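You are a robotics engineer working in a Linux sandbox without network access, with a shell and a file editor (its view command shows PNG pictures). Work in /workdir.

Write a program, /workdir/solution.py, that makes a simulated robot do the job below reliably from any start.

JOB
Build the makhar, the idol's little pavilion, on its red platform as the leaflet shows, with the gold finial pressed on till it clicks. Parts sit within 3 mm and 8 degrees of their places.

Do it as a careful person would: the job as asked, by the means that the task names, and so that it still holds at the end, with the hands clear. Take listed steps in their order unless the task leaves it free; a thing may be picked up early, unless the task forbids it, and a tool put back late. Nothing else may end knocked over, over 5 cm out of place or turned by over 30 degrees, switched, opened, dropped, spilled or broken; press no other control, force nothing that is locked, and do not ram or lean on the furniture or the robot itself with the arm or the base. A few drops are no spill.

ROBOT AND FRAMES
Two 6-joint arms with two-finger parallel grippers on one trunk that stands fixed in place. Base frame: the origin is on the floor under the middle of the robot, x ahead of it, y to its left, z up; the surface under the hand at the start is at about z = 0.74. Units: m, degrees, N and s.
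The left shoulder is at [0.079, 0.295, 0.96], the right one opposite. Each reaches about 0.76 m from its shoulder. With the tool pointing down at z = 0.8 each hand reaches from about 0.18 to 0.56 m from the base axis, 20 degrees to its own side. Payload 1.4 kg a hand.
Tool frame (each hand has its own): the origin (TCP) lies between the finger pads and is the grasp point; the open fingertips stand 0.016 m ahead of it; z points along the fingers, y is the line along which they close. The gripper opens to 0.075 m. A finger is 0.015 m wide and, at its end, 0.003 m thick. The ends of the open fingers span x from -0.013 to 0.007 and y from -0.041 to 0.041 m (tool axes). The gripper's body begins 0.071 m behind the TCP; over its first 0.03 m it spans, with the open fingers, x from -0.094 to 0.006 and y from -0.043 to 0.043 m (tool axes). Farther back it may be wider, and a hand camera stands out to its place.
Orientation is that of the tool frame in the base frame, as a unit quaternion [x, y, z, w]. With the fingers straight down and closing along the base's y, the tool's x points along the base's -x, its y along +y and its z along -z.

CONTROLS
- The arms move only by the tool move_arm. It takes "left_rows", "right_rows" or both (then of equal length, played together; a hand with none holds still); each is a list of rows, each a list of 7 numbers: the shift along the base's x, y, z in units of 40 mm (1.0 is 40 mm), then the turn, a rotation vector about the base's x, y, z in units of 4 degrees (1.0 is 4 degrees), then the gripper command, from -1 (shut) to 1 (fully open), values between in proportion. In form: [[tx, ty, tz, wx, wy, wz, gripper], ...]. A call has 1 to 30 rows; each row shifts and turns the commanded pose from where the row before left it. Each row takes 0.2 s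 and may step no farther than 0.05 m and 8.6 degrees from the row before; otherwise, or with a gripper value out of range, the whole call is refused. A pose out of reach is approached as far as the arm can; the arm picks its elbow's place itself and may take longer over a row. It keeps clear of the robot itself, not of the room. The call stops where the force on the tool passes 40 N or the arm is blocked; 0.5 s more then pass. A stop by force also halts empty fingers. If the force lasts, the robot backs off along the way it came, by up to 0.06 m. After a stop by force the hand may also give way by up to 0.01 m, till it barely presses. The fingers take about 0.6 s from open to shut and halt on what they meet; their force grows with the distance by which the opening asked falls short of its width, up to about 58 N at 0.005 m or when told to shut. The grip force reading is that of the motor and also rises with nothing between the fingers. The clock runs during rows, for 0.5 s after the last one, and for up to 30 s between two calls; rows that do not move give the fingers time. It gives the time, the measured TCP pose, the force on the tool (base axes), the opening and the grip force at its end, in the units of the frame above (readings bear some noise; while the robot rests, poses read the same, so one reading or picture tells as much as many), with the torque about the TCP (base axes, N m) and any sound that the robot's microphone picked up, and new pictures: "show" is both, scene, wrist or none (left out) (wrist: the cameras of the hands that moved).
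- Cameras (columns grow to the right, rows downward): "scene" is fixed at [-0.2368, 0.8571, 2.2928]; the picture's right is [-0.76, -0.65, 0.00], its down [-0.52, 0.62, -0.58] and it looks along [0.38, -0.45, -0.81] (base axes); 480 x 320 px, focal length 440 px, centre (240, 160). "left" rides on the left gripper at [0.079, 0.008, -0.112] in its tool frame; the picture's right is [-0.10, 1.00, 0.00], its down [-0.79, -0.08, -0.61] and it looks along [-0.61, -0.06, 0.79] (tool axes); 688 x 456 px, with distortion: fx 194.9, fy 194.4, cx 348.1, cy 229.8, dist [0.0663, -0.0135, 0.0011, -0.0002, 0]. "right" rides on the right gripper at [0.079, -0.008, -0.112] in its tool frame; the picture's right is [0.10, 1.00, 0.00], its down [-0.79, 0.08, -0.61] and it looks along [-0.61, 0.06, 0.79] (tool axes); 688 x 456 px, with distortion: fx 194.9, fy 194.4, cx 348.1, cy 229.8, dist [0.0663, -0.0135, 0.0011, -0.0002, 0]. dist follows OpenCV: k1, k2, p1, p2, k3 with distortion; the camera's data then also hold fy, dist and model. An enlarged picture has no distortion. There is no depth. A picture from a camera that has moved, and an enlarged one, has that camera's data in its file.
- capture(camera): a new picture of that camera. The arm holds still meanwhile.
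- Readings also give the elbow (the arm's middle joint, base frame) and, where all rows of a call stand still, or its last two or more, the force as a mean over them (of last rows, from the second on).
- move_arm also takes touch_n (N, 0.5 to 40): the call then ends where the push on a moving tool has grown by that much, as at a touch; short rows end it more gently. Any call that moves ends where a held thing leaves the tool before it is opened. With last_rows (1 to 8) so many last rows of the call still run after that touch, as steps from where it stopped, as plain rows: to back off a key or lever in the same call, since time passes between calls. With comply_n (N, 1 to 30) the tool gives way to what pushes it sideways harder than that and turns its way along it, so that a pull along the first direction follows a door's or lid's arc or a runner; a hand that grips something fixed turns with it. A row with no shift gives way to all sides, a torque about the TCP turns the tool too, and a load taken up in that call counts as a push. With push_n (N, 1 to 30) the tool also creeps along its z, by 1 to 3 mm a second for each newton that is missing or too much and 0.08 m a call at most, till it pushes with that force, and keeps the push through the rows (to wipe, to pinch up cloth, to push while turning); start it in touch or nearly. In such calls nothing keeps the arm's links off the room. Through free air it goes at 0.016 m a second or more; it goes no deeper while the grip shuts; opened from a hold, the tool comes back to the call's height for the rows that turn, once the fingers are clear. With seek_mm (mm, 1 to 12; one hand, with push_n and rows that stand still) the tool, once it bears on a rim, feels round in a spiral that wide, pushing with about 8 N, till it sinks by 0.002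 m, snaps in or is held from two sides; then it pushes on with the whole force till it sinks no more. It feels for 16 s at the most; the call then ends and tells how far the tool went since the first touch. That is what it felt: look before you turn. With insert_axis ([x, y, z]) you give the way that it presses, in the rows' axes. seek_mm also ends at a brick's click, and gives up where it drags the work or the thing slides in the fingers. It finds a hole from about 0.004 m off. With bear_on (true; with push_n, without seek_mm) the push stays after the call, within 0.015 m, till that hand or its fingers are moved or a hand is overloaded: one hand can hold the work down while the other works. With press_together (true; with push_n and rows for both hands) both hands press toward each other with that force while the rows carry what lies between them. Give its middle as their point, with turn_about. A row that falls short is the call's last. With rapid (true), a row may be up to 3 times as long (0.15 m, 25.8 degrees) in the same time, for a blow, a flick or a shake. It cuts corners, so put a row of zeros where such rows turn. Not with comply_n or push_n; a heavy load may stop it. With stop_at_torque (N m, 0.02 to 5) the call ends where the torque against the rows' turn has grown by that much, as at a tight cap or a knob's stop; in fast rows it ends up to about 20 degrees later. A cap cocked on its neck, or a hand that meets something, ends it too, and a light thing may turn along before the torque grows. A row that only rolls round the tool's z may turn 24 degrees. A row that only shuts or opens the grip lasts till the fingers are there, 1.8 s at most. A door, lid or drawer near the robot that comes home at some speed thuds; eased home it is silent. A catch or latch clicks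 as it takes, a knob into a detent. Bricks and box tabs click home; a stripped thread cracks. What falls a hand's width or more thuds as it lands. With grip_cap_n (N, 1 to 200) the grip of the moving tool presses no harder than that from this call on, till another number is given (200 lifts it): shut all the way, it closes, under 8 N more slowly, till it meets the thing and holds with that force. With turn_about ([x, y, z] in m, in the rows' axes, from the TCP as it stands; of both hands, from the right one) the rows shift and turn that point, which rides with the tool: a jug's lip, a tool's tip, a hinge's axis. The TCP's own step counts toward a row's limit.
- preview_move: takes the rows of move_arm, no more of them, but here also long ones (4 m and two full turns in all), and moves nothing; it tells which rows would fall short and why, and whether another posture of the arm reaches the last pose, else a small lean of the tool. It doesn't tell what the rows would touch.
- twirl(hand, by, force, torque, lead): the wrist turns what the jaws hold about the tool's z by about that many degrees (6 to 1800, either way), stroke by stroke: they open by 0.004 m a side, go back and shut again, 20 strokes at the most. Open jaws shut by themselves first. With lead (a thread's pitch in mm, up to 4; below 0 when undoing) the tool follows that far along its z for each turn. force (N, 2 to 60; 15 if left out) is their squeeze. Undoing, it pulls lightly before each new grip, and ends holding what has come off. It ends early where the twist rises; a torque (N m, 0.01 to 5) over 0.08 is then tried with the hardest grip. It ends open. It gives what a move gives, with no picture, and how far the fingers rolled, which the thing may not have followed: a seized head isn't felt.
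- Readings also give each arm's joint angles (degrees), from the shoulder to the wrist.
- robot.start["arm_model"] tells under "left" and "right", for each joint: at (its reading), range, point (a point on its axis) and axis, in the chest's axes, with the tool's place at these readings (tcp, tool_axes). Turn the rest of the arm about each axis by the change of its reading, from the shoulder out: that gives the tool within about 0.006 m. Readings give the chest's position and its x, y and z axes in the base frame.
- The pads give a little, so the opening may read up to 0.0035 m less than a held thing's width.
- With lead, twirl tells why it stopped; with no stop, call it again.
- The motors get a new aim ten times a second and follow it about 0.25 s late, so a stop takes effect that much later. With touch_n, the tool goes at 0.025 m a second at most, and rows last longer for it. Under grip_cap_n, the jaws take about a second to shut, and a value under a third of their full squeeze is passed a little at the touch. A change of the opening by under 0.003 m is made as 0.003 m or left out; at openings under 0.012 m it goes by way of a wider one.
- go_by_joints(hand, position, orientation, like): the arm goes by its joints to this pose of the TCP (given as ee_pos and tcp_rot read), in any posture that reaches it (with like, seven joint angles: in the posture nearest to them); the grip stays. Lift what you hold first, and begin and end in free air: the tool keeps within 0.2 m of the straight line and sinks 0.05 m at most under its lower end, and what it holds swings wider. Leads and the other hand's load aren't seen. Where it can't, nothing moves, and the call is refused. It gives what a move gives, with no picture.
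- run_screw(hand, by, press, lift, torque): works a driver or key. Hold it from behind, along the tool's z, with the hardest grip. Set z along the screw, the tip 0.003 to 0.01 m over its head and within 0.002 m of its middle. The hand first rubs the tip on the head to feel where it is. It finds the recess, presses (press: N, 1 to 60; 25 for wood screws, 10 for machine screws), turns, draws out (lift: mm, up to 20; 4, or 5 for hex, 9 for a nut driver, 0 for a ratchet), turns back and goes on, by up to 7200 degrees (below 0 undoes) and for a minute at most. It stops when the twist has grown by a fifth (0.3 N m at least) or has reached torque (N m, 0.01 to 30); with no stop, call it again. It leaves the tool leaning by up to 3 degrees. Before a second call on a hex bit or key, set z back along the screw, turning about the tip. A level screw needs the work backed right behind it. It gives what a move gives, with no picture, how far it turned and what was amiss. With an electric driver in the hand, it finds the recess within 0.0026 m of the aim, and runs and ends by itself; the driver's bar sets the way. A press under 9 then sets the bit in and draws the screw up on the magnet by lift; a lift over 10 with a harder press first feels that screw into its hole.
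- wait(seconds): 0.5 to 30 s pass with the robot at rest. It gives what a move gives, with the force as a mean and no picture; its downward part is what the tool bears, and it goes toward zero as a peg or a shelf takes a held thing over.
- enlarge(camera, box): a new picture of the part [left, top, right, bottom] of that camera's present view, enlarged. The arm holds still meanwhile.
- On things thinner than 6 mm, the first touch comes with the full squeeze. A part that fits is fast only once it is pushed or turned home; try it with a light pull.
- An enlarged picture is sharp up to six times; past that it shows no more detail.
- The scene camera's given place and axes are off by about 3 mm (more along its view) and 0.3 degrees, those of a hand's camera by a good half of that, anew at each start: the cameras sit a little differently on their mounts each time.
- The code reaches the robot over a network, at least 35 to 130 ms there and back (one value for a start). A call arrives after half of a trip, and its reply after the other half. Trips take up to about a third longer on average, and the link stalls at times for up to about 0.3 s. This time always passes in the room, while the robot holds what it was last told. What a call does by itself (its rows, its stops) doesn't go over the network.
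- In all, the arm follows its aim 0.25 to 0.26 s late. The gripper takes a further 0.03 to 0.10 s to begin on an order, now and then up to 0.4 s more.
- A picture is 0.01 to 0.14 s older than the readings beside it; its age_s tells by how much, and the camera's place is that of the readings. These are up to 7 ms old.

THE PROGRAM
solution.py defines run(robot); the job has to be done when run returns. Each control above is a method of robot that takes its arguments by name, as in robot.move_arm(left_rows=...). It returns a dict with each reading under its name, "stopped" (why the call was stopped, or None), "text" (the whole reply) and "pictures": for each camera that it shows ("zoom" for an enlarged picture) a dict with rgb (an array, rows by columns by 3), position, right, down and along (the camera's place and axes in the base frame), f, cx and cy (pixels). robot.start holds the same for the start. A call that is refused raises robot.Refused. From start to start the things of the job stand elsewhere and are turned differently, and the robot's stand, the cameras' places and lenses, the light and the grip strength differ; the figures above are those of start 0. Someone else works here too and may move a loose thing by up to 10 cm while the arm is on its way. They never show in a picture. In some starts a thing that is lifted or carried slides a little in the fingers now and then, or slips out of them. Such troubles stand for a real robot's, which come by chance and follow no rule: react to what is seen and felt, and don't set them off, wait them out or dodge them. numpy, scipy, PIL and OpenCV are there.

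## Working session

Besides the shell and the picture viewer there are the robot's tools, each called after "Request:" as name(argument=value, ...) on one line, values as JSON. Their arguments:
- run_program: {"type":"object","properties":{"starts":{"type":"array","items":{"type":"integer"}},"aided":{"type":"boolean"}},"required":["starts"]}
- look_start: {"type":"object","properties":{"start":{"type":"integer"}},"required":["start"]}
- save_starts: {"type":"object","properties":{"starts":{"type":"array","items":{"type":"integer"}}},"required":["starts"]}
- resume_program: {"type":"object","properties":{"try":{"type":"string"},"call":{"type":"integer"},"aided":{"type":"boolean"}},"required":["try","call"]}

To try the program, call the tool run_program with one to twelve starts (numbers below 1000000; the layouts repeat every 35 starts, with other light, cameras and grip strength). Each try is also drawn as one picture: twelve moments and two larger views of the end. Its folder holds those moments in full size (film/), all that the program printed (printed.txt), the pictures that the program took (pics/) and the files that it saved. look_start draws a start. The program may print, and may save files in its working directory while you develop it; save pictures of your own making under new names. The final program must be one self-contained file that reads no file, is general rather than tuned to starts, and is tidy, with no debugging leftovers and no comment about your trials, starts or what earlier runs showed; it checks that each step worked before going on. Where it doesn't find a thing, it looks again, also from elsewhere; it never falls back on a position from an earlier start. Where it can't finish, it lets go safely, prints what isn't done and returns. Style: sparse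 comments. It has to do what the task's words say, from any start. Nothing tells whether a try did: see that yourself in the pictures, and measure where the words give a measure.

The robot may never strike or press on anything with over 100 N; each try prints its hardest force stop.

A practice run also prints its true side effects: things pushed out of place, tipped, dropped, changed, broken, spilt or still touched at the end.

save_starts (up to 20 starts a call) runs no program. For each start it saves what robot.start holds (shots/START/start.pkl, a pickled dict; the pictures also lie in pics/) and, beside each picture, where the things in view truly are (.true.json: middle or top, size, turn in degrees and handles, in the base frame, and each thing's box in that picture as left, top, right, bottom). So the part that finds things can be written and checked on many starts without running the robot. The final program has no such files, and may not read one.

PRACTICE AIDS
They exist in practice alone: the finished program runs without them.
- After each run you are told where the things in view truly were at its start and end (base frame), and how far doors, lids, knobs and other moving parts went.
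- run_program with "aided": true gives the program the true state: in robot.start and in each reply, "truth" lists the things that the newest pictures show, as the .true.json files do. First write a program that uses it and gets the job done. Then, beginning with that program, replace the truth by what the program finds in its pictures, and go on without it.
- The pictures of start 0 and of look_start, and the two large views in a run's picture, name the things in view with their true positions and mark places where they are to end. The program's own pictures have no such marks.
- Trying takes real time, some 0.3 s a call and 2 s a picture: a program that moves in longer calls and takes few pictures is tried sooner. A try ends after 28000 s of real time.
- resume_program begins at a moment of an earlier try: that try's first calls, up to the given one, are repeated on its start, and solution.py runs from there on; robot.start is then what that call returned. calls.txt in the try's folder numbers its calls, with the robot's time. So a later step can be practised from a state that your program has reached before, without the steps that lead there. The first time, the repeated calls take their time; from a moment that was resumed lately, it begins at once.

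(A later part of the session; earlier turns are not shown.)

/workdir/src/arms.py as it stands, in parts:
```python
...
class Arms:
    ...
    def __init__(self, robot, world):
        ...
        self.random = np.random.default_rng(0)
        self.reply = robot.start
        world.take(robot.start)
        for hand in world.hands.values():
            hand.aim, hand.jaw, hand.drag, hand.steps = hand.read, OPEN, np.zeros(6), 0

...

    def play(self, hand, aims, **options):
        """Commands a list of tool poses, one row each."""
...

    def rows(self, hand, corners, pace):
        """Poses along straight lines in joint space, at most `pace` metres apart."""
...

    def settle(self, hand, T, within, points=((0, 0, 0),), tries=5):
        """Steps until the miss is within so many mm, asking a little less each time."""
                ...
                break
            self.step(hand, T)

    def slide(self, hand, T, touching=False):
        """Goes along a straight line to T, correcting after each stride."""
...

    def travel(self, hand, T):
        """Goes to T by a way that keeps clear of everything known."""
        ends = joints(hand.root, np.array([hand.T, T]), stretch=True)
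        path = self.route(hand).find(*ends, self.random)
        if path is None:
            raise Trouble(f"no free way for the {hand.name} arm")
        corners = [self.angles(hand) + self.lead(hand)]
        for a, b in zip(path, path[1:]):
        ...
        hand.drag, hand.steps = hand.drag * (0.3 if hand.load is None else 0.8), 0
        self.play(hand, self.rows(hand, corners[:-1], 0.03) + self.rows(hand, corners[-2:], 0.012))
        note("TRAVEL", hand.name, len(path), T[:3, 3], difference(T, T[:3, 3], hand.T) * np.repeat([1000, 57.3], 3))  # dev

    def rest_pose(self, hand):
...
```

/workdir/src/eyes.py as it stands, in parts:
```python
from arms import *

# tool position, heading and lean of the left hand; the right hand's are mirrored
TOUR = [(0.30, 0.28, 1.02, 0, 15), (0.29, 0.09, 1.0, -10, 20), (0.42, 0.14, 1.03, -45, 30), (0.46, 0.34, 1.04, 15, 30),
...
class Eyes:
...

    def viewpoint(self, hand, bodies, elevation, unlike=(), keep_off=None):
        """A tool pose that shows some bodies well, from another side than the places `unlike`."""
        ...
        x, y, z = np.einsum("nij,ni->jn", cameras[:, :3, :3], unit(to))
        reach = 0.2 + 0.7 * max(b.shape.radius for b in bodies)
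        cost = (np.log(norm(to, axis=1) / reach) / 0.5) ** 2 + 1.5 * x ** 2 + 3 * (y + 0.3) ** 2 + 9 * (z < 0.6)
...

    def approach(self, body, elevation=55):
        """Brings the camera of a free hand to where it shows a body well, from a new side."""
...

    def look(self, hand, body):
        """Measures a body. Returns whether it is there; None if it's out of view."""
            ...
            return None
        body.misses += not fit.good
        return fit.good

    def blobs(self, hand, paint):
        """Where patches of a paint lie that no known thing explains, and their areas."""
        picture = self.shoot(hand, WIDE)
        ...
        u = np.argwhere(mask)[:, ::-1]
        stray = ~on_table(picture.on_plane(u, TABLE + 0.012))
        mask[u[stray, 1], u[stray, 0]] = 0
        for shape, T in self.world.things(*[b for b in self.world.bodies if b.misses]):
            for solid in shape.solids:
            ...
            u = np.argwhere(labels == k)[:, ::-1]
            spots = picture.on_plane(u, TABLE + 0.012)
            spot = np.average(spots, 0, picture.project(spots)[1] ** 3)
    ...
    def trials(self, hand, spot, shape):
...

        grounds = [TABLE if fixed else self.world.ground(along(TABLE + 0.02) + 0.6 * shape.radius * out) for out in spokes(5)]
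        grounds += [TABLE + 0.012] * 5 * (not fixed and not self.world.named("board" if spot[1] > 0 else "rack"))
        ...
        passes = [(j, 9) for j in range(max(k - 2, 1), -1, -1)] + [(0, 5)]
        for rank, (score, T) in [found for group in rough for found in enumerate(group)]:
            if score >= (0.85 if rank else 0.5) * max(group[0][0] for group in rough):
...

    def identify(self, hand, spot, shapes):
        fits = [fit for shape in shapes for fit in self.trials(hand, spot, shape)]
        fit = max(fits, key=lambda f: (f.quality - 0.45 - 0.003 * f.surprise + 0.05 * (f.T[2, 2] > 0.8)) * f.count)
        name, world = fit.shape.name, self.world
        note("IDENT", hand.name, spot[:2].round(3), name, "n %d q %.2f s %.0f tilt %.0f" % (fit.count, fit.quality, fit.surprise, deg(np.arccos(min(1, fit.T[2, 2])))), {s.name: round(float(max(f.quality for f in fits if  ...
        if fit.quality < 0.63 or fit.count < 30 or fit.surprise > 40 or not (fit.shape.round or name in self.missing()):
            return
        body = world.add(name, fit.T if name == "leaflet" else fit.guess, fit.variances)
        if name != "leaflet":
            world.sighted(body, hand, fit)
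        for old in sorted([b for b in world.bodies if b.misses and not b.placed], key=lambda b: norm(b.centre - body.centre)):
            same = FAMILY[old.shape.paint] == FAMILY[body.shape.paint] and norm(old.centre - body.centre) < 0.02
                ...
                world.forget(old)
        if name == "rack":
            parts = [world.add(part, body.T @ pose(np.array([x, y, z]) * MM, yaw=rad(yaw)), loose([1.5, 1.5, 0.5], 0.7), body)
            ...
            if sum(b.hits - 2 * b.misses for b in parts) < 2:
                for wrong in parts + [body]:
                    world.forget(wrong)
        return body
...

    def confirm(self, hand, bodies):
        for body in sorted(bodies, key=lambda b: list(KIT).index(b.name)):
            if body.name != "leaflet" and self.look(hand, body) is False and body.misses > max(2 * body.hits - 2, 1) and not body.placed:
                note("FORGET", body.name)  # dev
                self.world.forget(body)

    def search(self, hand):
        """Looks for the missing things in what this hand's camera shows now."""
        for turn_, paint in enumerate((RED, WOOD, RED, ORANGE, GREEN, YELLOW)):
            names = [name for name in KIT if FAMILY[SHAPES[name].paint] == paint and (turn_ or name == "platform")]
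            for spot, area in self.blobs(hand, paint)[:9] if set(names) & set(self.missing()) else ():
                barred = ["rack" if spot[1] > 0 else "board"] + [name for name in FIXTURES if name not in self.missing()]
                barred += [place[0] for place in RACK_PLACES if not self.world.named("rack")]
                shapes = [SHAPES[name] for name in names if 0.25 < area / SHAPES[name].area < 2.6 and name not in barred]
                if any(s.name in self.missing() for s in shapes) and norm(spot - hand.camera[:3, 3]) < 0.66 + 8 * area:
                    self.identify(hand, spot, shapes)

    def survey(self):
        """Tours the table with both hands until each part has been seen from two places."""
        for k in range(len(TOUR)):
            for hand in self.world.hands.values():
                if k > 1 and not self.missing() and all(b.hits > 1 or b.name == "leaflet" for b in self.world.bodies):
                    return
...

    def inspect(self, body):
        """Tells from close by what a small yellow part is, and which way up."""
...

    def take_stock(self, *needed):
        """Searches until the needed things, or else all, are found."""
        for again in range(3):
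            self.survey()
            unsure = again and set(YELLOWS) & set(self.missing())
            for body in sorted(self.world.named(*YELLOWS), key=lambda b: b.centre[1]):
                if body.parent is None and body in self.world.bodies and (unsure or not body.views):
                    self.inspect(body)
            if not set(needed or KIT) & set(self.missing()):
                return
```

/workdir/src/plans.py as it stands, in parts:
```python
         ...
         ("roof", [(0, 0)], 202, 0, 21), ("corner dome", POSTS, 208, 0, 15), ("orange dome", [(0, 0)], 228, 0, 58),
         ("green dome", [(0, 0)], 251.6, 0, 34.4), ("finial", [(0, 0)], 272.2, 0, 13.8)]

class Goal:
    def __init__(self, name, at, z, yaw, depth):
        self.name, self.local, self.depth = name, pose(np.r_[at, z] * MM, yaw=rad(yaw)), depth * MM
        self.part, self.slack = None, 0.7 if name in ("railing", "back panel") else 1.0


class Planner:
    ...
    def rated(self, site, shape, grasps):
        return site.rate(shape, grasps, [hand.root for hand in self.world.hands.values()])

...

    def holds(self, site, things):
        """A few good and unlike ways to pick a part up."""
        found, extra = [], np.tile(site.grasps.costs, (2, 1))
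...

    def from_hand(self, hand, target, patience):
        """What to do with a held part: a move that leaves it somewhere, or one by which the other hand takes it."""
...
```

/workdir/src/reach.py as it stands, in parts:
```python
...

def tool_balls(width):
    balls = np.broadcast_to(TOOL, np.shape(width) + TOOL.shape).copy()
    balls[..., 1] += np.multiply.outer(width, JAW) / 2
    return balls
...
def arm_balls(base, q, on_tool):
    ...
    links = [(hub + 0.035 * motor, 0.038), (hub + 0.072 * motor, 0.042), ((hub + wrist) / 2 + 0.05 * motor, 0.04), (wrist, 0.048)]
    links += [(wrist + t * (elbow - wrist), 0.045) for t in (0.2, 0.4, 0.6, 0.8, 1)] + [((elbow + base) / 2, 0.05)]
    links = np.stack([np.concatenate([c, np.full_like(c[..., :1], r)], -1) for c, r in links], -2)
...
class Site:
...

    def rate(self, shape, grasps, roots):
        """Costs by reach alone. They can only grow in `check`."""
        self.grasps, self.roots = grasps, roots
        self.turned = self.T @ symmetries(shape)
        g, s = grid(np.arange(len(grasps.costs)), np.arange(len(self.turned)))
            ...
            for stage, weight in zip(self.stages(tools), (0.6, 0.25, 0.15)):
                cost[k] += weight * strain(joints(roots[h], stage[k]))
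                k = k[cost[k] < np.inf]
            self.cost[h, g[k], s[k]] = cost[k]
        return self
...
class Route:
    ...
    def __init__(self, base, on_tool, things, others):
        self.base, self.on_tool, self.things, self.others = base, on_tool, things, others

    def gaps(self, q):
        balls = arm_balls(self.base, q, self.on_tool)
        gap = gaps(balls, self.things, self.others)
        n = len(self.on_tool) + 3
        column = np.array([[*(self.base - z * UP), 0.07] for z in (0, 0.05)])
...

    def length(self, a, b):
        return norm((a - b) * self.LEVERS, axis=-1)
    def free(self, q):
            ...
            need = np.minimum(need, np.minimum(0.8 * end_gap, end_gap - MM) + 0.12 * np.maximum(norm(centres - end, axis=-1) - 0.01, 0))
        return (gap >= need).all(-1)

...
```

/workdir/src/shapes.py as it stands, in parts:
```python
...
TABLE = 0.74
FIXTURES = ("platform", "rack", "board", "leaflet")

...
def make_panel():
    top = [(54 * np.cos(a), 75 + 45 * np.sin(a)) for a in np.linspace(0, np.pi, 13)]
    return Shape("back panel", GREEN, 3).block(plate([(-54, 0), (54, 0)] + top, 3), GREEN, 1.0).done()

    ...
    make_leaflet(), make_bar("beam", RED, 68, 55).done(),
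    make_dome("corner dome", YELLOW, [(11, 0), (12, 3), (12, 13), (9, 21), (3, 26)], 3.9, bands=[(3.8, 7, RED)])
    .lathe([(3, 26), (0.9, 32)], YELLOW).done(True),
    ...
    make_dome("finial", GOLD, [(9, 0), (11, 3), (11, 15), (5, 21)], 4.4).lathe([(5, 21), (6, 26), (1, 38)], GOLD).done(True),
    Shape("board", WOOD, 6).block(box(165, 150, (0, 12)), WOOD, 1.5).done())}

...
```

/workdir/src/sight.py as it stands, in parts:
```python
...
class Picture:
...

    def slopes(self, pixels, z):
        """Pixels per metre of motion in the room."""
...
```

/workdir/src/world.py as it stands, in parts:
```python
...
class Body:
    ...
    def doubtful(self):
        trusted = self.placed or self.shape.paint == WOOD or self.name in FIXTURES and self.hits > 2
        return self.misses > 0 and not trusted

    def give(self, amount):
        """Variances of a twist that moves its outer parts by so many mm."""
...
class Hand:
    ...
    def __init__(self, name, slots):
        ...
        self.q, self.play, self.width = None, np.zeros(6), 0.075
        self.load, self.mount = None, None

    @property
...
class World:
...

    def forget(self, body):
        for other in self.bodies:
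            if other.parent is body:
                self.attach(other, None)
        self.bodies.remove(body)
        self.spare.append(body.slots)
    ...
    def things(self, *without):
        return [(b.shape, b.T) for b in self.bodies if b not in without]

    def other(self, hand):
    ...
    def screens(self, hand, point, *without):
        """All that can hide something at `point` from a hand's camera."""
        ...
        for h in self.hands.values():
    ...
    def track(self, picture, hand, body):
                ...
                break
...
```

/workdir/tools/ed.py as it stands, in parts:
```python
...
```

View /tmp/a.png

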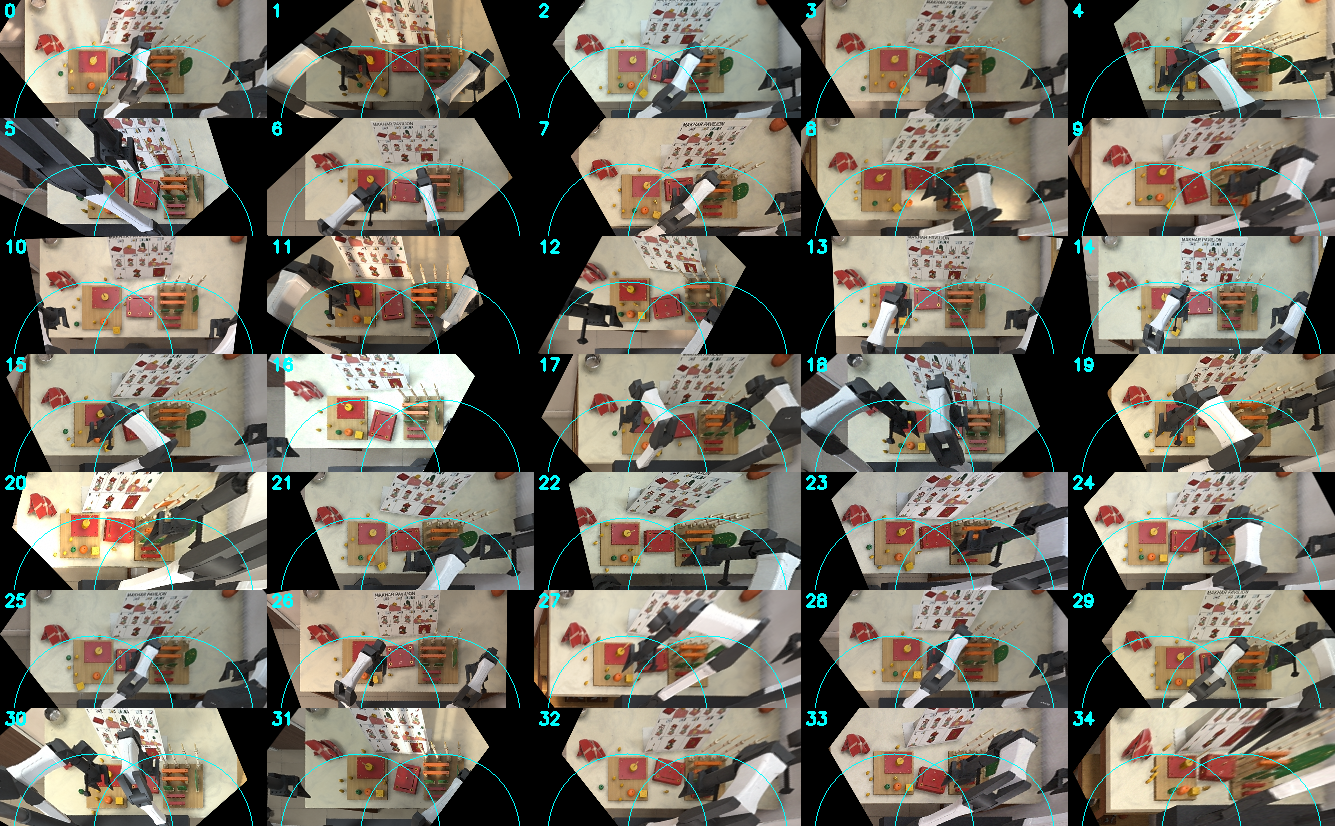

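```bash
cd /workdir
python3 - <<'E'
import sys; sys.path.insert(0,'tools')
from ed import *
between('shapes','    make_dome("corner dome"','    Shape("board"','''    make_dome("corner dome", GOLD, [(11, 0), (12, 2.5), (12, 12.7), (9, 20.8), (2.9, 26)], 3.8, bands=[(3, 6, RED)])
    .lathe([(2.9, 26), (1, 32)], GOLD).done(True),
    make_dome("orange dome", ORANGE, [(26.8, 0), (29, 2), (29, 11.8), (25, 18.9), (17.3, 24)], 4.4, True).done(True),
    make_dome("green dome", GREEN, [(17, 0), (19, 1.9), (19, 11.8), (16.4, 16.9), (11.4, 22)], 4.4, True).done(True),
    make_dome("finial", GOLD, [(9, 0), (11, 3.4), (11, 15), (5, 21)], 4.4).lathe([(5, 21), (6, 26), (0.9, 38)], GOLD).done(True),
''')
sub('plans','("green dome", [(0, 0)], 251.6, 0, 34.4), ("finial", [(0, 0)], 272.2, 0, 13.8)]','("green dome", [(0, 0)], 252, 0, 34), ("finial", [(0, 0)], 274, 0, 12)]')
# ---- world
between('world','        trusted = self.placed or','    def give','''        return self.misses > (self.name in FIXTURES and self.hits > 2) and not self.placed and self.shape.paint != WOOD

''')
sub('world','best.good = best.worth > 0.52','best.good = bool(best.worth > 0.52)')
sub('world','        self.load, self.mount = None, None\n','        self.load, self.mount, self.shunned = None, None, []\n')
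sub('world','''        return [(b.shape, b.T) for b in self.bodies if b not in without]
''','''        return [(b.shape, b.T) for b in self.bodies if b not in without] + [(TRUNK, np.eye(4))]
''')
sub('world','if b.T[2, 3] < TABLE + 0.03]','if b.T[2, 3] < max(TABLE + 0.03, point[2] * b.placed)]')
sub('world','''*[b for b in self.under(point) if b.name != "rack" and not any(w.parent is b for w in without)])''','''*[b for b in self.under(point) if b.name != "rack" and not any(w.parent for w in without)])''')
open('src/shapes.py','a').write('''TRUNK = Shape("trunk", BLACK).block(box(172, 445, (785, 880)), BLACK, seen=False).block(box(100, 110, (0, 1700), (-100, 0)), BLACK, seen=False)
for foot in BASE.values():
    TRUNK.block(np.vstack([foot / MM + 66 * spokes(8) + z * UP for z in (-90, 40)]), BLACK, seen=False).done()
''')
# ---- reach
between('reach','TRUNK = ','\n\ndef tool_balls','')
sub('reach','[((elbow + base) / 2, 0.05)]','[(0.75 * elbow + 0.25 * base, 0.05)]')
between('reach','''        gap = gaps(balls, self.things, self.others)
        n = len''','    def length','''        return gaps(balls, self.things, self.others), balls[..., :3]

''')
sub('reach','''        self.base, self.on_tool, self.things, self.others = base, on_tool, things, others
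''','''        self.base, self.on_tool, self.things, self.others, self.care = base, on_tool, things, others, 1.0
''')
sub('reach','return (gap >= need).all(-1)','return (gap >= np.minimum(need, np.maximum(self.care * need, 0.004))).all(-1)')
sub('reach','''    def rate(self, shape, grasps, roots):
        """Costs by reach alone. They can only grow in `check`."""
        self.grasps, self.roots = grasps, roots
''','''    def rate(self, shape, grasps, hands):
        """Costs by reach and by earlier failures. They can only grow in `check`."""
        self.grasps, self.roots = grasps, [hand.root for hand in hands]
''')
sub('reach','''                cost[k] += weight * strain(joints(roots[h], stage[k]))
                k = k[cost[k] < np.inf]
''','''                cost[k] += weight * strain(joints(self.roots[h], stage[k]))
                k = k[cost[k] < np.inf]
            for T in hands[h].shunned:
                cost[k] += 2 * ramp(norm((tools[k] - T) * [1, 1, 1, 12], axis=(1, 2)), 0.9, 0.2)
''')
sub('plans','return site.rate(shape, grasps, [hand.root for hand in self.world.hands.values()])','return site.rate(shape, grasps, list(self.world.hands.values()))')
sub('plans','''    def holds(self, site, things):
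''','''    def regrip(self, part, pressing):
        """A way to take hold of a seated part. For pressing, the wrist should be nearly over it."""
        site = self.rated(Site("rest", shifted(part.T, -0.003 * pressing * UP), 0), part.shape, grasps_of(part.shape))
        h, g, s = np.nonzero(site.cost < np.inf)
        tools = site.tools(g, s)
        site.cost[h, g, s] += 25 * pressing * norm((tools[:, :3, :3] @ [CRANK, 0, HAND + WRIST])[:, :2], axis=1)
        return next((hold[-1] for hold in self.holds(site, self.world.things(part))), None)

    def holds(self, site, things):
''')
# ---- arms
between('arms','    def play(self','    def rows','''    def call(self, control, **arguments):
        try:
            note.calls += 1  # dev
            return getattr(self.robot, control)(**arguments)
        except self.robot.Refused as refusal:
            raise Trouble(f"a move was refused: {refusal}")

    def take(self, hand, reply, aim):
        self.reply, self.heard = reply, self.heard + str(reply.get("heard", ""))
        if "heard" in reply or "reach" in reply["text"] or reply["stopped"]: note("TEXT", reply["stopped"], [l for l in reply["text"].split("\\n") if not l.startswith(("left_", "right_", "chest", "time", "left joints", "right joints", "stopped"))])  # dev
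        self.world.take(reply)
        hand.aim = aim
        if reply["stopped"] or "out of reach" in reply["text"]:
            hand.aim, hand.astray = hand.read, True
            raise Trouble(reply["stopped"] or f"the {hand.name} arm fell short")
        if self.dropped(hand):
            raise Trouble(f"the {hand.load.name} slipped out")

    def dropped(self, hand):
        return hand.load is not None and hand.width < 0.003

    def play(self, hand, aims):
        """Commands a list of tool poses, one row each."""
        for first in range(0, len(aims), 30):
            poses = [hand.aim] + aims[first:first + 30]
            steps = [difference(a, a[:3, 3], b) for a, b in zip(poses, poses[1:])]
            rows = {hand.name + "_rows": [np.r_[d[:3] / 0.04, deg(d[3:]) / 4, 2 * hand.jaw / OPEN - 1].tolist() for d in steps]}
            if len(aims) > 5 and "short" in self.call("preview_move", **rows)["text"]:
                note("PREVIEW", self.robot.preview_move(**rows)["text"][:200]); note.calls += 1  # dev
                raise Trouble(f"the {hand.name} arm would fall short")
            self.take(hand, self.call("move_arm", **rows), poses[-1])

    def regain(self, hand):
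        """After a move that was cut short, makes the commanded pose known again."""
        hand.astray, T = False, hand.read
        self.take(hand, self.call("go_by_joints", hand=hand.name, position=T[:3, 3].tolist(), like=list(self.reply[hand.name + "_joint angles"]),
                                  orientation=Rotation.from_matrix(T[:3, :3]).as_quat().tolist()), T)

''')
sub('arms','        self.reply = robot.start\n','        self.reply, self.heard = robot.start, ""\n')
sub('arms','hand.aim, hand.jaw, hand.drag, hand.steps = hand.read, OPEN, np.zeros(6), 0','hand.aim, hand.astray, hand.jaw, hand.drag, hand.steps = hand.read, False, OPEN, np.zeros(6), 0')
sub('arms','''        path = self.route(hand).find(*ends, self.random)
        if path is None:
            raise Trouble(f"no free way for the {hand.name} arm")
''','''        route = self.route(hand)
        for route.care in (1, 0.7, 0.5, 0.35, 0.25):
            path = route.find(*ends, self.random, round(120 / route.care))
            if path:
                break
        else:
            raise Trouble(f"no free way for the {hand.name} arm")
''')
sub('arms','''self.rows(hand, corners[:-1], 0.03) + self.rows(hand, corners[-2:], 0.012))
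        note("TRAVEL", hand.name, len(path), T[:3, 3], difference(T, T[:3, 3], hand.T) * np.repeat([1000, 57.3], 3))  # dev
''','''self.rows(hand, corners[:-1], 0.03 * route.care) + self.rows(hand, corners[-2:], 0.012))
        note("TRAVEL", hand.name, len(path), T[:3, 3], difference(T, T[:3, 3], hand.T) * np.repeat([1000, 57.3], 3), "care", route.care)  # dev
        if hand.astray:
            self.regain(hand)
''')
# ---- eyes
sub('eyes','''        body.misses += not fit.good
        return fit.good

    def blobs(self, hand, paint):
        """Where patches of a paint lie that no known thing explains, and their areas."""''','''        body.misses += not fit.good
        return fit.good or (None if fit.quality > 0.4 and body.hits > 1 else False)

    def blobs(self, hand, paint, level):
        """Where on a level lie patches of a paint that no known thing explains, and their areas."""''')
sub('eyes','stray = ~on_table(picture.on_plane(u, TABLE + 0.012))','''spots = picture.on_plane(u, level + 0.012)
        stray = ~on_table(spots) if level == TABLE else norm(spots - self.world.named("roof")[0].T[:3, 3], axis=1) > 0.13''')
sub('eyes','spots = picture.on_plane(u, TABLE + 0.012)','spots = picture.on_plane(u, level + 0.012)')
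sub('eyes','self.world.things(*[b for b in self.world.bodies if b.misses])','self.world.things(*[b for b in self.world.bodies if b.doubtful])')
sub('eyes','self.world.ground(along(TABLE + 0.02) +','self.world.ground(along(spot[2] + 0.008) +')
between('eyes','        for rank, (score, T) in [found','    def identify','''        screens = self.world.screens(hand, spot, *[b for b in self.world.bodies if b.doubtful or b.parent and fixed])
        starts = [T for group in rough for rank, (score, T) in enumerate(group) if score >= (0.85 if rank else 0.5) * max(g[0][0] for g in rough)]
        tilts = [0 * UP] + list(rad(13) * spokes(6)) * (uneven and not shape.round)
        for T, tilt in [(T, tilt) for T in starts for tilt in tilts]:
            fit = picture.refine(shape, T, prior, np.r_[0, 0, 0, tilt], screens, passes)
            fit.quality *= fit.count > 0.6 * len(picture.outline(shape, fit.T, [], 3)[0])
            if shape.name == "seat" and abs(fit.T[2, 2]) > 0.7:
                fit.quality *= picture.shows(RED, apply(fit.T, shape.centre) + 0.009 * UP, 0.019) == (fit.T[2, 2] > 0)
            fit.shape, fit.guess, fit.variances = shape, T, variances
            fit.picture = picture  # dev
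            yield fit

    def fallen_pillars(self, hand, level):
        """Fits of a pillar that lies with its yellow bands on two unexplained patches."""
        shape, variances = SHAPES["pillar"], loose(8, 6)
        bands = [spot for spot, area in self.blobs(hand, YELLOW, level) if area < 7e-4][:10]
        for a, b in [(a, b) for a in bands for b in bands if 0.12 < norm(a - b) < 0.19]:
            a, b = (hand.camera[:3, 3] + (p - hand.camera[:3, 3]) * min(1, 0.1425 / norm(a - b)) for p in (a, b))
            T = pose(a, Rotation.align_vectors([b - a], [UP])[0].as_matrix()) @ pose(-0.0035 * UP)
            T = shifted(T, 0.009 * unit(a + b - 2 * hand.camera[:3, 3]))
            picture = self.shoot(hand, self.frame(hand, np.vstack([p + 0.03 * CUBE for p in apply(T, [shape.lo, shape.hi])])))
            fit = picture.fit(shape, T, np.diag(variances), self.world.screens(hand, a, *[b for b in self.world.bodies if b.doubtful]))
            fit.shape, fit.guess, fit.variances = shape, T, variances
            fit.picture = picture  # dev
            yield fit

''')
sub('eyes','''        fits = [fit for shape in shapes for fit in self.trials(hand, spot, shape)]
        fit = max(''','''        return self.adopt(hand, [fit for shape in shapes for fit in self.trials(hand, spot, shape)])

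    def adopt(self, hand, fits):
        """Adds the best of some fits to the known things, if it is good."""
        if not fits:
            return None
        fit = max(''')
sub('eyes','''hand.name, spot[:2].round(3), name''','''hand.name, fit.T[:3, 3].round(3), name''')
sub('eyes','''for s in shapes}, keep(''','''for s in {f.shape for f in fits}}, keep(''')
sub('eyes','''name in self.missing()):
            return
''','''name in self.missing()):
            return None
''')
between('eyes','        for old in sorted([b for b in world.bodies if b.misses','        if name == "rack"','''        for old in sorted([b for b in world.bodies if b.doubtful], key=lambda b: norm(b.centre - body.centre)):
            same = FAMILY[old.shape.paint] == FAMILY[body.shape.paint] and norm(old.centre - body.centre) < 0.02
            if same or old.name == name and len(world.named(name)) > KIT[name]:
                world.forget(old, body)
''')
sub('world','''    def forget(self, body):
        for other in self.bodies:
            if other.parent is body:
                self.attach(other, None)
''','''    def forget(self, body, heir=None):
        for other in self.bodies:
            if other.parent is body:
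                other.parent = heir
''')
between('eyes','    def confirm(self','    def survey','''    def confirm(self, hand, bodies):
        """Measures some bodies, and forgets those that are mostly missed."""
        for body in sorted(bodies, key=lambda b: list(KIT).index(b.name)):
            bears = body.placed or any(b.parent is body for b in self.world.bodies)
            if body.name != "leaflet" and self.look(hand, body) is False and body.misses > max(2 * body.hits - 2, 1) and not bears:
                note("FORGET", body.name)  # dev
                self.world.forget(body)

    def search(self, hand, level=TABLE):
        """Looks for the missing things in what this hand's camera shows now."""
        if "pillar" in self.missing() and self.world.named("rack"):
            self.adopt(hand, list(self.fallen_pillars(hand, level)))
        for turn_, paint in enumerate((RED, WOOD, RED, ORANGE, GREEN, YELLOW)):
            names = [name for name in KIT if FAMILY[SHAPES[name].paint] == paint and (turn_ or name == "platform")]
            for spot, area in self.blobs(hand, paint, level)[:9] if set(names) & set(self.missing()) else ():
                barred = ["rack" if spot[1] > 0 else "board"] + [name for name in FIXTURES if name not in self.missing()]
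                barred += [place[0] for place in RACK_PLACES if not self.world.named("rack")]
                shapes = [SHAPES[name] for name in names if 0.25 < area / SHAPES[name].area < 2.6 and name not in barred]
                if any(s.name in self.missing() for s in shapes) and norm(spot - hand.camera[:3, 3]) < 0.66 + 8 * area:
                    self.identify(hand, spot, shapes)

''')
sub('eyes','''                for wrong in parts + [body]:
''','''                for wrong in set(parts + [body]) & set(world.bodies):
''')
between('eyes','    def survey(self','    def inspect','''    def survey(self, needed):
        """Tours the table with the free hands until each needed thing has been seen from two places."""
        for k in range(len(TOUR)):
            for hand in [hand for hand in self.world.hands.values() if not hand.load]:
                if k > (len(needed) > 2) and not needed & set(self.missing()) and all(b.hits > 1 or b.name == "leaflet" for b in self.world.bodies):
                    return
                self.visit(hand, self.tour(hand)[k])
                note("TOUR", hand.name, k, self.missing() if k else "")  # dev
                self.check_mount(hand)
                loose_ = [b for b in self.world.bodies if not b.placed and not isinstance(b.parent, Hand)]
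                self.confirm(hand, [b for b in loose_ if b.hits < 3 or b.misses or b.name in ("platform", "roof", "rack")])
                self.search(hand)

''')
between('eyes','    def take_stock',None,'''    def take_stock(self, *needed):
        """Searches until the needed things are found: first where they were last, then all over the table."""
        world, needed = self.world, set(needed)
        for again in range(3):
            for body in [b for b in world.bodies if b.doubtful] * 2:
                if body in world.bodies and body.doubtful:
                    hand = self.approach(body, 65, 0.32)
                    self.confirm(hand, {body, *world.named("platform")})
                    self.search(hand)
            for roof in world.named("roof"):
                if roof.placed and needed & set(self.missing()):
                    self.search(self.approach(roof, 35), roof.T[2, 3] + 0.006)
            if needed & set(self.missing()):
                self.survey(needed)
            unsure = again and set(YELLOWS) & set(self.missing())
            for body in sorted(world.named(*YELLOWS), key=lambda b: b.centre[1]):
                if body.parent is None and body in world.bodies and not body.doubtful and (unsure or not body.views):
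                    self.inspect(body)
            if not needed & set(self.missing()):
                return
''')
between('eyes','    def approach(self','    def look(self','''    def visit(self, hand, T):
        """Takes a camera to a pose. If there's no way there, the view from where it got to has to do."""
        hand.jaw = OPEN
        with suppress(Trouble):
            if T is not None and norm(T - hand.T) > 0.01:
                self.arms.go(hand, T)

    def approach(self, body, elevation=55, distance=0.2):
        """Brings the camera of a free hand to where it shows a body well, from a new side."""
        free = [hand for hand in self.world.hands.values() if not hand.load]
        views = [(*self.viewpoint(hand, [body], elevation, body.views[-3:], distance), hand) for hand in free]
        _, T, hand = min(views, key=lambda view: view[0])
        self.visit(hand, T)
        body.views.append(hand.camera[:3, 3])
        return hand

''')
sub('eyes','elevation, unlike=(), keep_off=None):','elevation, unlike, distance=0.2, keep_off=None):')
sub('eyes','reach = 0.2 + 0.7 * max(','reach = distance + 0.7 * max(')
sub('eyes','from arms import *\n','from arms import *\nfrom contextlib import suppress\n')
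sub('sight','''    def slopes(self, pixels, z):''','''    def shows(self, paint, centre, radius):
        """Whether there are specks of a paint on a level disc."""
        u = self.project(centre + np.vstack([r * spokes(60) for r in np.linspace(0.3, 1, 15) * radius]))[0]
        x, y = np.clip(u.round().astype(int), 0, self.size - 1).T
        return PAINTS[paint, colour_index(self.rgb[y, x])].mean() > 0.01

    def slopes(self, pixels, z):''')
E
cat > src/job.py <<'E'
from plans import *


def drawn_back(T, distance=FAR):
    return shifted(T, -distance * T[:3, 2])


def aligned(shape, T, like):
    """The pose T, turned by the symmetry that brings it nearest to `like`."""
    if shape.round:
        x = like[:3, 0] @ T[:3, :3]
        return T @ pose(yaw=np.arctan2(x[1], x[0]))
    turned = T @ symmetries(shape)
    return turned[(turned[:, :3, :3] * like[:3, :3]).sum((1, 2)).argmax()]


def offset(shape, T, wanted):
    """How far a pose is from the wanted one, in mm and degrees."""
    d = difference(wanted, wanted[:3, 3], aligned(shape, T, wanted))
    return np.array([norm(d[:3]) / MM, deg(norm(d[3:]))])


class Builder:
    def __init__(self, robot):
        self.world = World()
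        self.arms = Arms(robot, self.world)
        self.eyes, self.planner = Eyes(self.arms), Planner(self.arms)
        self.hands = list(self.world.hands.values())
        self.goals = [Goal(name, at, *rest) for name, places, *rest in STEPS for at in places]

    @property
    def platform(self):
        for body in self.world.named("platform"):
            return body
        raise Trouble("the platform wasn't found")

    @property
    def clicked(self):
        return "snap" in self.arms.heard or "click" in self.arms.heard

    def goals_for(self, name):
        return [goal for goal in self.goals if goal.name == name]

    def guides(self, goal):
        """The bodies that a part goes on to, and where it meets them in the platform's frame."""
        if goal.local[2, 3] < 0.1:
            return [(self.platform, np.zeros(3))]
        if goal.local[2, 3] > 0.22:
            return [(g.part, g.local[:3, 3]) for g in self.goals_for("roof")]
        return [(g.part, g.local[:3, 3]) for g in self.goals_for("pillar")
                if (abs(apply(inv(goal.local), g.local[:3, 3])) < SHAPES[goal.name].hi)[:2].all()]

    def seat(self, goal):
        """Where a part belongs, given how its pins really stand."""
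        T, height = self.platform.T, goal.local[2, 3] + goal.depth
        lean = [apply(body.T, (height - foot[2]) * UP) - apply(T, [*foot[:2], height]) for body, foot in self.guides(goal)]
        return shifted(T @ goal.local, np.mean(lean, 0) * [1, 1, 0])

    def sits(self, part, goal):
        return not part.misses and (offset(part.shape, part.T, self.seat(goal)) < (3 + goal.proud / MM, 7)).all()

    def pick(self, part, move):
        hand, arms, world = self.world.hands[move.hand], self.arms, self.world
        grasp, giver = inv(move.T) @ move.tool, part.parent if part.parent in self.hands else None

        def target():
            return aligned(part.shape, part.T, move.T) @ grasp

        note("PICK", part.name, hand.name, move.site.kind, move.tool[:3, 3], "lean %.0f" % deg(np.arccos(-move.tool[2, 2])), "grasp", grasp[:3, 3] / MM, grasp[:3, 2])  # dev
        hand.jaw = move.opening
        arms.go(hand, drawn_back(target()), target())
        try:
            for distance in (0.018, 0):
                if self.eyes.look(hand, part) is False and not giver:
                    raise Trouble(f"the {part.name} isn't where it was")
                if part.parent is None:
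                    world.rest(part)
                if not giver and (offset(part.shape, part.T, move.T) > (9, 15)).any():
                    raise Trouble(f"the {part.name} has moved")
                arms.step(hand, drawn_back(target(), distance))
            arms.settle(hand, target(), (1.3, 1.5), tries=3)
            if arms.miss(hand, target()).max() > 0.004:
                raise Trouble(f"the fingers don't get round the {part.name}")
            arms.grip(hand, 0)
            note("WIDTH %.1f for %.1f" % (hand.width / MM, move.width / MM))  # dev
            if not -0.005 < hand.width - move.width < 0.003 or hand.width < 0.003:
                raise Trouble(f"the grip on the {part.name} failed")
        except Trouble:
            world.shake(part, 2)
            self.back_off(hand, move.opening)
            raise
        T = aligned(part.shape, part.T, move.T)
        world.clamp(part, hand, apply(T, move.contact), T[:3, :3] @ move.axis)
        if giver:
            giver.load = None
            self.back_off(giver, giver.width + 0.014)
        elif move.site.rise:
            arms.slide(hand, shifted(hand.T, move.site.rise * UP))
        world.shake(part, 0.7)
        self.eyes.look(hand, part)
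        note("HELD", offset(part.shape, part.local, inv(grasp)), "width %.1f" % (hand.width / MM))  # dev

    def back_off(self, hand, opening):
        self.arms.grip(hand, min(opening, OPEN))
        self.arms.slide(hand, drawn_back(hand.T, self.arms.room_behind(hand)))

    def let_go(self, hand, parent=None):
        self.arms.relax(hand)
        part, hand.load = hand.load, None
        self.world.attach(part, parent)
        self.world.loosen(part, loose(1.5, 3))
        self.back_off(hand, hand.width + 0.014)

    def lower(self, hand, tool_at, height, forces=(2.5,)):
        """Goes down from a height till the part bears. Returns how far that was above the pose `tool_at(0)`."""
        def above():
            return hand.T[2, 3] - tool_at(0)[2, 3]

        while height > 0:
            height = min(above(), height - 0.016 if height > 0.021 else 0.004 if height > 0.009 else -0.001)
            self.arms.step(hand, tool_at(height), touching=True)
            for force in forces:
                if above() > max(height + 0.004 * (height > 0), 0.0006 * force - MM):
                    self.arms.bear(hand, tool_at(above() - MM), force, 0.5)
            if above() > height + 0.005:
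                break
        return above()

    def put_down(self, hand, move):
        part = hand.load

        def tool_at(height):
            return shifted(aligned(part.shape, move.T, move.tool @ part.local), height * UP) @ inv(part.local)

        note("DOWN", part.name, hand.name, move.T[:3, 3], move.T[:3, 2])  # dev
        self.arms.go(hand, tool_at(move.site.rise), move.tool, drawn_back(move.tool))
        self.world.shake(part, 0.5)
        for body in (self.platform, part):
            self.eyes.look(hand, body)
        self.lower(hand, tool_at, move.site.rise)
        self.let_go(hand)
        self.eyes.look(hand, part)
        self.world.rest(part)

    def post_observer(self, hand, bodies, tools, unlike=()):
        """Brings the other hand's camera to where it can watch this hand work at some poses."""
        observer, now = self.world.other(hand), hand.T
        hand.T = tools[0]
        swept = self.arms.balls(hand, np.array([*tools, now])) + [0, 0, 0, 0.009]
        T = self.eyes.viewpoint(observer, bodies, 30, [hand.camera[:3, 3], *unlike], keep_off=swept)[1]
        hand.T = now
        note("OBSERVER", None if T is None else T[:3, 3])  # dev
        self.eyes.visit(observer, T)

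    def watch(self, hand, bodies):
        for watcher in (hand, self.world.other(hand)):
            for body in bodies:
                self.eyes.look(watcher, body)
        if self.platform.doubtful:
            raise Trouble("the platform isn't where it was")

    def insert(self, hand, goal, move):
        part, arms, world = hand.load, self.arms, self.world
        guides, tried = [body for body, _ in self.guides(goal)], []

        def tool_at(height):
            T = aligned(part.shape, self.seat(goal), move.tool @ part.local)
            return shifted(T, height * self.platform.T[:3, 2]) @ inv(part.local)

        note("INSERT", part.name, hand.name, goal.local[:3, 3], "lean %.0f" % deg(np.arccos(-move.tool[2, 2])), deg(joints(hand.root, move.tool)))  # dev
        tools = [tool_at(goal.depth + 0.005), tool_at(goal.depth + 0.04), tool_at(0), drawn_back(tool_at(0))]
        self.post_observer(hand, [part] + guides, tools)
        if self.eyes.look(world.other(hand), self.platform) is False:
            raise Trouble("the platform isn't where it was")
        arms.go(hand, tool_at(goal.depth + 0.018))
        for attempt in range(6):
            if attempt % 2 == 0:
                self.post_observer(hand, [part] + guides, tools, tried)
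                tried.append(world.other(hand).camera[:3, 3])
            world.shake(part, 0.5)
            self.watch(hand, guides + [part])
            if norm(rotvec(tool_at(0)[:3, :3].T @ move.tool[:3, :3])) > rad(8):
                raise Trouble(f"the {part.name} has turned in the fingers")
            try:
                if self.enter(hand, goal, guides, tool_at):
                    break
            except Trouble:
                arms.slide(hand, tool_at(goal.depth + 0.01), touching=True)
                raise
            arms.slide(hand, tool_at(goal.depth + 0.004), touching=True)
        else:
            raise Trouble(f"the {part.name} won't go in")
        note("SEATED", difference(hand.T, part.T[:3, 3], tool_at(0)) * np.repeat([-1000, -57.3], 3))  # dev
        self.let_go(hand, self.platform)
        self.verify(hand, part, goal)

    def enter(self, hand, goal, guides, tool_at):
        """Lines the held part up over its place and lets it down. Returns whether it went all the way."""
        part, arms = hand.load, self.arms
        ends = [way * 0.85 * part.shape.hi[0] * (not part.shape.round and part.name != "seat") * X for way in (-1, 1)]

        def above():
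            return part.T[2, 3] - self.seat(goal)[2, 3]

        far = arms.miss(hand, tool_at(goal.depth + 0.004)).max() > 0.008
        arms.settle(hand, tool_at(goal.depth + 0.004), (goal.slack, 1.8), apply(part.local, ends))
        if far:
            self.watch(hand, guides[:2] + [part])
            arms.settle(hand, tool_at(goal.depth + 0.004), (goal.slack, 1.8), apply(part.local, ends))
        note("HOVER", difference(hand.T, part.T[:3, 3], tool_at(goal.depth)) * np.repeat([-1000, -57.3], 3), "sd", np.sqrt(np.diag(self.world.spread(part, guides[0], part.T[:3, 3])))[:3] / MM)  # dev
        arms.heard = ""
        arms.step(hand, tool_at(goal.depth - 0.006), touching=True)
        for force in (2.5, 5) if len(guides) == 1 else (2.5,):
            if above() > goal.depth - 0.0045:
                arms.bear(hand, tool_at(above() - MM), force, 0.6)
        note("ENTRY", difference(hand.T, part.T[:3, 3], tool_at(goal.depth)) * np.repeat([-1000, -57.3], 3))  # dev
        if above() < goal.depth - 0.0045:
            self.lower(hand, tool_at, above(), (2.5, 5))
        if above() >= 0.003 + goal.proud: note("BLOCKED %.1f of %.1f" % (above() / MM, goal.depth / MM))  # dev
        return above() < 0.003 + goal.proud

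    def verify(self, hand, part, goal):
        """Checks that a part that was let go sits in its place, if need be from more sides."""
        goal.part, part.placed = None, False
        self.watch(hand, [self.platform, part])
        for _ in range(2):
            if not self.sits(part, goal):
                self.world.shake(part, 1.5)
                watcher = self.eyes.approach(part, 25)
                for body in dict.fromkeys([self.platform, *dict(self.guides(goal)), part]):
                    self.eyes.look(watcher, body)
        note("PLACED", part.name, offset(part.shape, part.local, goal.local), difference(goal.local, goal.local[:3, 3], aligned(part.shape, part.local, goal.local)) * np.repeat([1000, 57.3], 3), part.misses)  # dev
        if not self.sits(part, goal) and not (goal.proud and self.clicked):
            raise Trouble(f"the {part.name} doesn't sit right")
        goal.part, part.placed = part, True

    def take_hold(self, goal, pressing=False):
        move = self.planner.regrip(goal.part, pressing)
        if move is None:
            raise Trouble(f"the {goal.name} is out of reach")
        self.world.hands[move.hand].shunned.append(move.tool)
        self.pick(goal.part, move)
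        return self.world.hands[move.hand]

    def tool_for(self, goal):
        return aligned(goal.part.shape, self.seat(goal), goal.part.T) @ inv(goal.part.local)

    def press(self, goal):
        """Takes a new hold of the finial and presses it down, harder and harder, till it clicks."""
        hand = self.take_hold(goal, pressing=True)
        self.checkpoint("press", hand)  # dev
        try:
            for force in range(6, 33, 4):
                if not self.clicked and self.arms.miss(hand, self.tool_for(goal))[0] < 0.008:
                    self.arms.bear(hand, self.tool_for(goal), force)
        finally:
            note("CLICK", self.clicked)  # dev
            self.let_go(hand, self.platform)
        self.verify(hand, goal.part, goal)

    def straighten(self, goal):
        """Stands a panel upright that leans in its slot."""
        self.world.loosen(goal.part, loose(0.3, [3, 0, 0]), goal.part.T)
        self.eyes.confirm(self.eyes.approach(goal.part, 50), [self.platform, goal.part])
        for _ in range(2):
            note("LEAN", offset(goal.part.shape, goal.part.T, self.seat(goal)))  # dev
            if offset(goal.part.shape, goal.part.T, self.seat(goal))[1] < 2.4:
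                return
            hand = self.take_hold(goal)
            try:
                self.watch(hand, [self.platform, goal.part])
                self.arms.settle(hand, self.tool_for(goal), (0.7, 3), touching=True)
            finally:
                self.let_go(hand, self.platform)
            self.verify(hand, goal.part, goal)

    def checkpoint(self, *words):  # dev
        pass  # dev

    def advance(self, goal, patience):
        """Takes the next step towards filling a goal."""
        target = self.planner.target(goal, self.platform.T)
        hand = next((h for h in self.hands if h.load), None)
        if hand:
            part, move = hand.load, self.planner.from_hand(hand, target, patience)
        else:
            parts = [b for b in self.world.named(goal.name) if not b.placed and not b.misses]
            parts = [b for b in parts if self.platform in self.world.under(b.centre)] or parts
            plans = [(*self.planner.from_rest(part, target), part) for part in parts]
            _, move, part = min(plans, key=lambda plan: plan[0], default=(0, None, None))
            note("PLAN", goal.name, [round(float(p[0]), 1) for p in plans])  # dev
        if move is None:
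            raise Trouble(f"no {goal.name} can be brought to its place")
        try:
            if not hand:
                self.pick(part, move)
            elif move.site.kind == "air":
                self.arms.go(hand, move.site.giver[1])
                self.pick(part, move)
            elif move.site.kind == "table":
                self.put_down(hand, move)
            else:
                self.insert(hand, goal, move)
        except Trouble:
            self.world.hands[move.hand].shunned.append(move.tool)
            raise

    def recover(self, name):
        """Brings what is known up to date after a step has failed."""
        world = self.world
        for hand in filter(self.arms.dropped, self.hands):
            part, hand.load = hand.load, None
            fall = part.centre[2] - world.ground(part.centre, part) - 0.02
            world.put(part, shifted(part.T, -fall * UP), loose(5, 5))
            part.misses, part.views = 1, []
        for body in world.named("platform", name):
            if (body.misses or body.hits < 2) and not body.doubtful and not body.placed:
                self.eyes.look(self.eyes.approach(body), body)
        self.eyes.take_stock("platform", name)

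    def attempt(self, name, action, *arguments):
        try:
            action(*arguments)
        except Trouble as trouble:
            note("TROUBLE", trouble)  # dev
            self.recover(name)

    def fill(self, goal):
        if goal.part is None: self.checkpoint(goal.name)  # dev
        for hand in self.hands:
            hand.shunned = []
        for k in range(12):
            if goal.part is None:
                self.attempt(goal.name, self.advance, goal, 0.4 * k)
            elif goal.proud and not self.clicked:
                self.attempt(goal.name, self.press, goal)
            else:
                return
        raise Trouble(f"the {goal.name} " + ("didn't click" if goal.part else "couldn't be put in place"))

    def build(self):
        if not self.world.bodies: self.eyes.take_stock(*KIT)  # dev
        # final: self.eyes.take_stock(*KIT)
        for name, *_ in STEPS:
            if all(g.part for g in self.goals_for(name)) and name != "finial": continue  # dev
            side = -1 if name in [place[0] for place in RACK_PLACES] else 1
            for goal in sorted(self.goals_for(name), key=lambda g: (self.platform.T @ g.local)[:2, 3] @ [-1, 0.3 * side]):
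                self.fill(goal)
            for panel in self.goals_for("back panel") * (name in ("railing", "pillar")):
                self.attempt(panel.name, self.straighten, panel)
                self.fill(panel)

    def leave(self):
        """Puts down what is still held and takes the hands away."""
        for hand in self.hands:
            with suppress(Trouble):
                move = hand.load and self.planner.aside(hand)
                if move:
                    self.put_down(hand, move)
        for hand in self.hands * 2:
            with suppress(Trouble):
                self.arms.park(hand)

    def run(self):
        try:
            self.build()
        except Trouble as trouble:
            print(f"Not finished: {trouble}. Not in place: {[goal.name for goal in self.goals if not goal.part]}")
        finally:
            self.leave()


def run(robot):
    Builder(robot).run()
E
python3 - <<'E'
import sys; sys.path.insert(0,'/workdir/tools')
from ed import *
sub('arms','''points=((0, 0, 0),), tries=5):''','''points=((0, 0, 0),), tries=5, touching=False):''')
sub('arms','''                break
            self.step(hand, T)
''','''                break
            self.step(hand, T, touching)
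''')
sub('arms','''    def travel(self''','''    def room_behind(self, hand):
        """How far the tool can be drawn straight back."""
        distances = np.linspace(0, FAR, 5)
        q = joints(hand.root, shifted(hand.T, -distances[:, None] * hand.T[:3, 2]), stretch=True)
        gap = self.route(hand).gaps(q)[0][:, 2 * len(FINGER):].min(1)
        return distances[np.cumprod(gap >= min(gap[0], 0)).sum() - 1]

    def travel(self''')
between('plans','    def from_hand',None,'''    def leaving(self, hand, site):
        """The cost of leaving the held part at a site, and the move for it."""
        part, h = hand.load, HANDS.index(hand.name)
        site = self.rated(site.for_hand(hand.name), part.shape, Grasps([inv(part.local)], [None], [hand.width + MM], [0]))
        while site.cost.min() < np.inf and not site.settle(h, 0, np.zeros(1), self.world.things(part)):
            pass
        return site.cost.min(), Move(site, h, 0)

    def aside(self, hand):
        cost, move = min((self.leaving(hand, site) for site in self.stops(hand.load)), key=lambda way: way[0], default=(0, None))
        return move if cost < np.inf else None

    def from_hand(self, hand, target, patience):
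        """What to do with a held part: a move that leaves it somewhere, or one by which the other hand takes it."""
        cost, move = self.leaving(hand, target)
        if cost < 3.5 + patience:
            return move
        part = hand.load
        things, grasps, sources = self.world.things(part), grasps_of(part.shape), []
        for site in self.stops(part):
            effort, site.giver = self.leaving(hand, site)
            if effort < np.inf:
                site.extra += effort
                sources.append(self.rated(site, part.shape, grasps))
        if part.shape.radius > 0.035:
            sources += self.handovers(part, grasps, [(0, hand, inv(part.local), hand.width, None)], things)
        legs = self.onward(part, sources, self.rated(target, part.shape, grasps), things, (cost - patience, []))[1] if sources else []
        if legs:
            return legs[0][0] if legs[0][0].site.kind == "air" else legs[0][0].site.giver
        return move if cost < np.inf else self.aside(hand)
''')
sub('plans','''        self.part, self.slack = None, 0.7 if name in ("railing", "back panel") else 1.0
''','''        self.part, self.slack = None, 0.7 if name in ("railing", "back panel") else 1.0
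        self.proud = 0.004 * (name == "finial")  # so far it may stand above its place until it is pressed
''')
E
cd src && python3 -c "import job" && cd ../exp && cat tourlib.py | head -5 && OPENBLAS_NUM_THREADS=1 python3 plan_off.py 0 5 8 31 2>&1 | tail -5
```

```text
import sys; sys.path.insert(0,'/workdir/exp')
from draw import *
import pickle,glob
def load(st,run='012'):
    start,rec=pickle.load(open(f'/workdir/runs/{run}_start{st}/tour.pkl','rb'))
        ~~~~~^^^^
  File "/workdir/exp/plan_off.py", line 6, in world
    L,errs=pickle.load(open(f,'rb'))
                       ~~~~^^^^^^^^
FileNotFoundError: [Errno 2] No such file or directory: '/workdir/exp/lay8.pkl'
```

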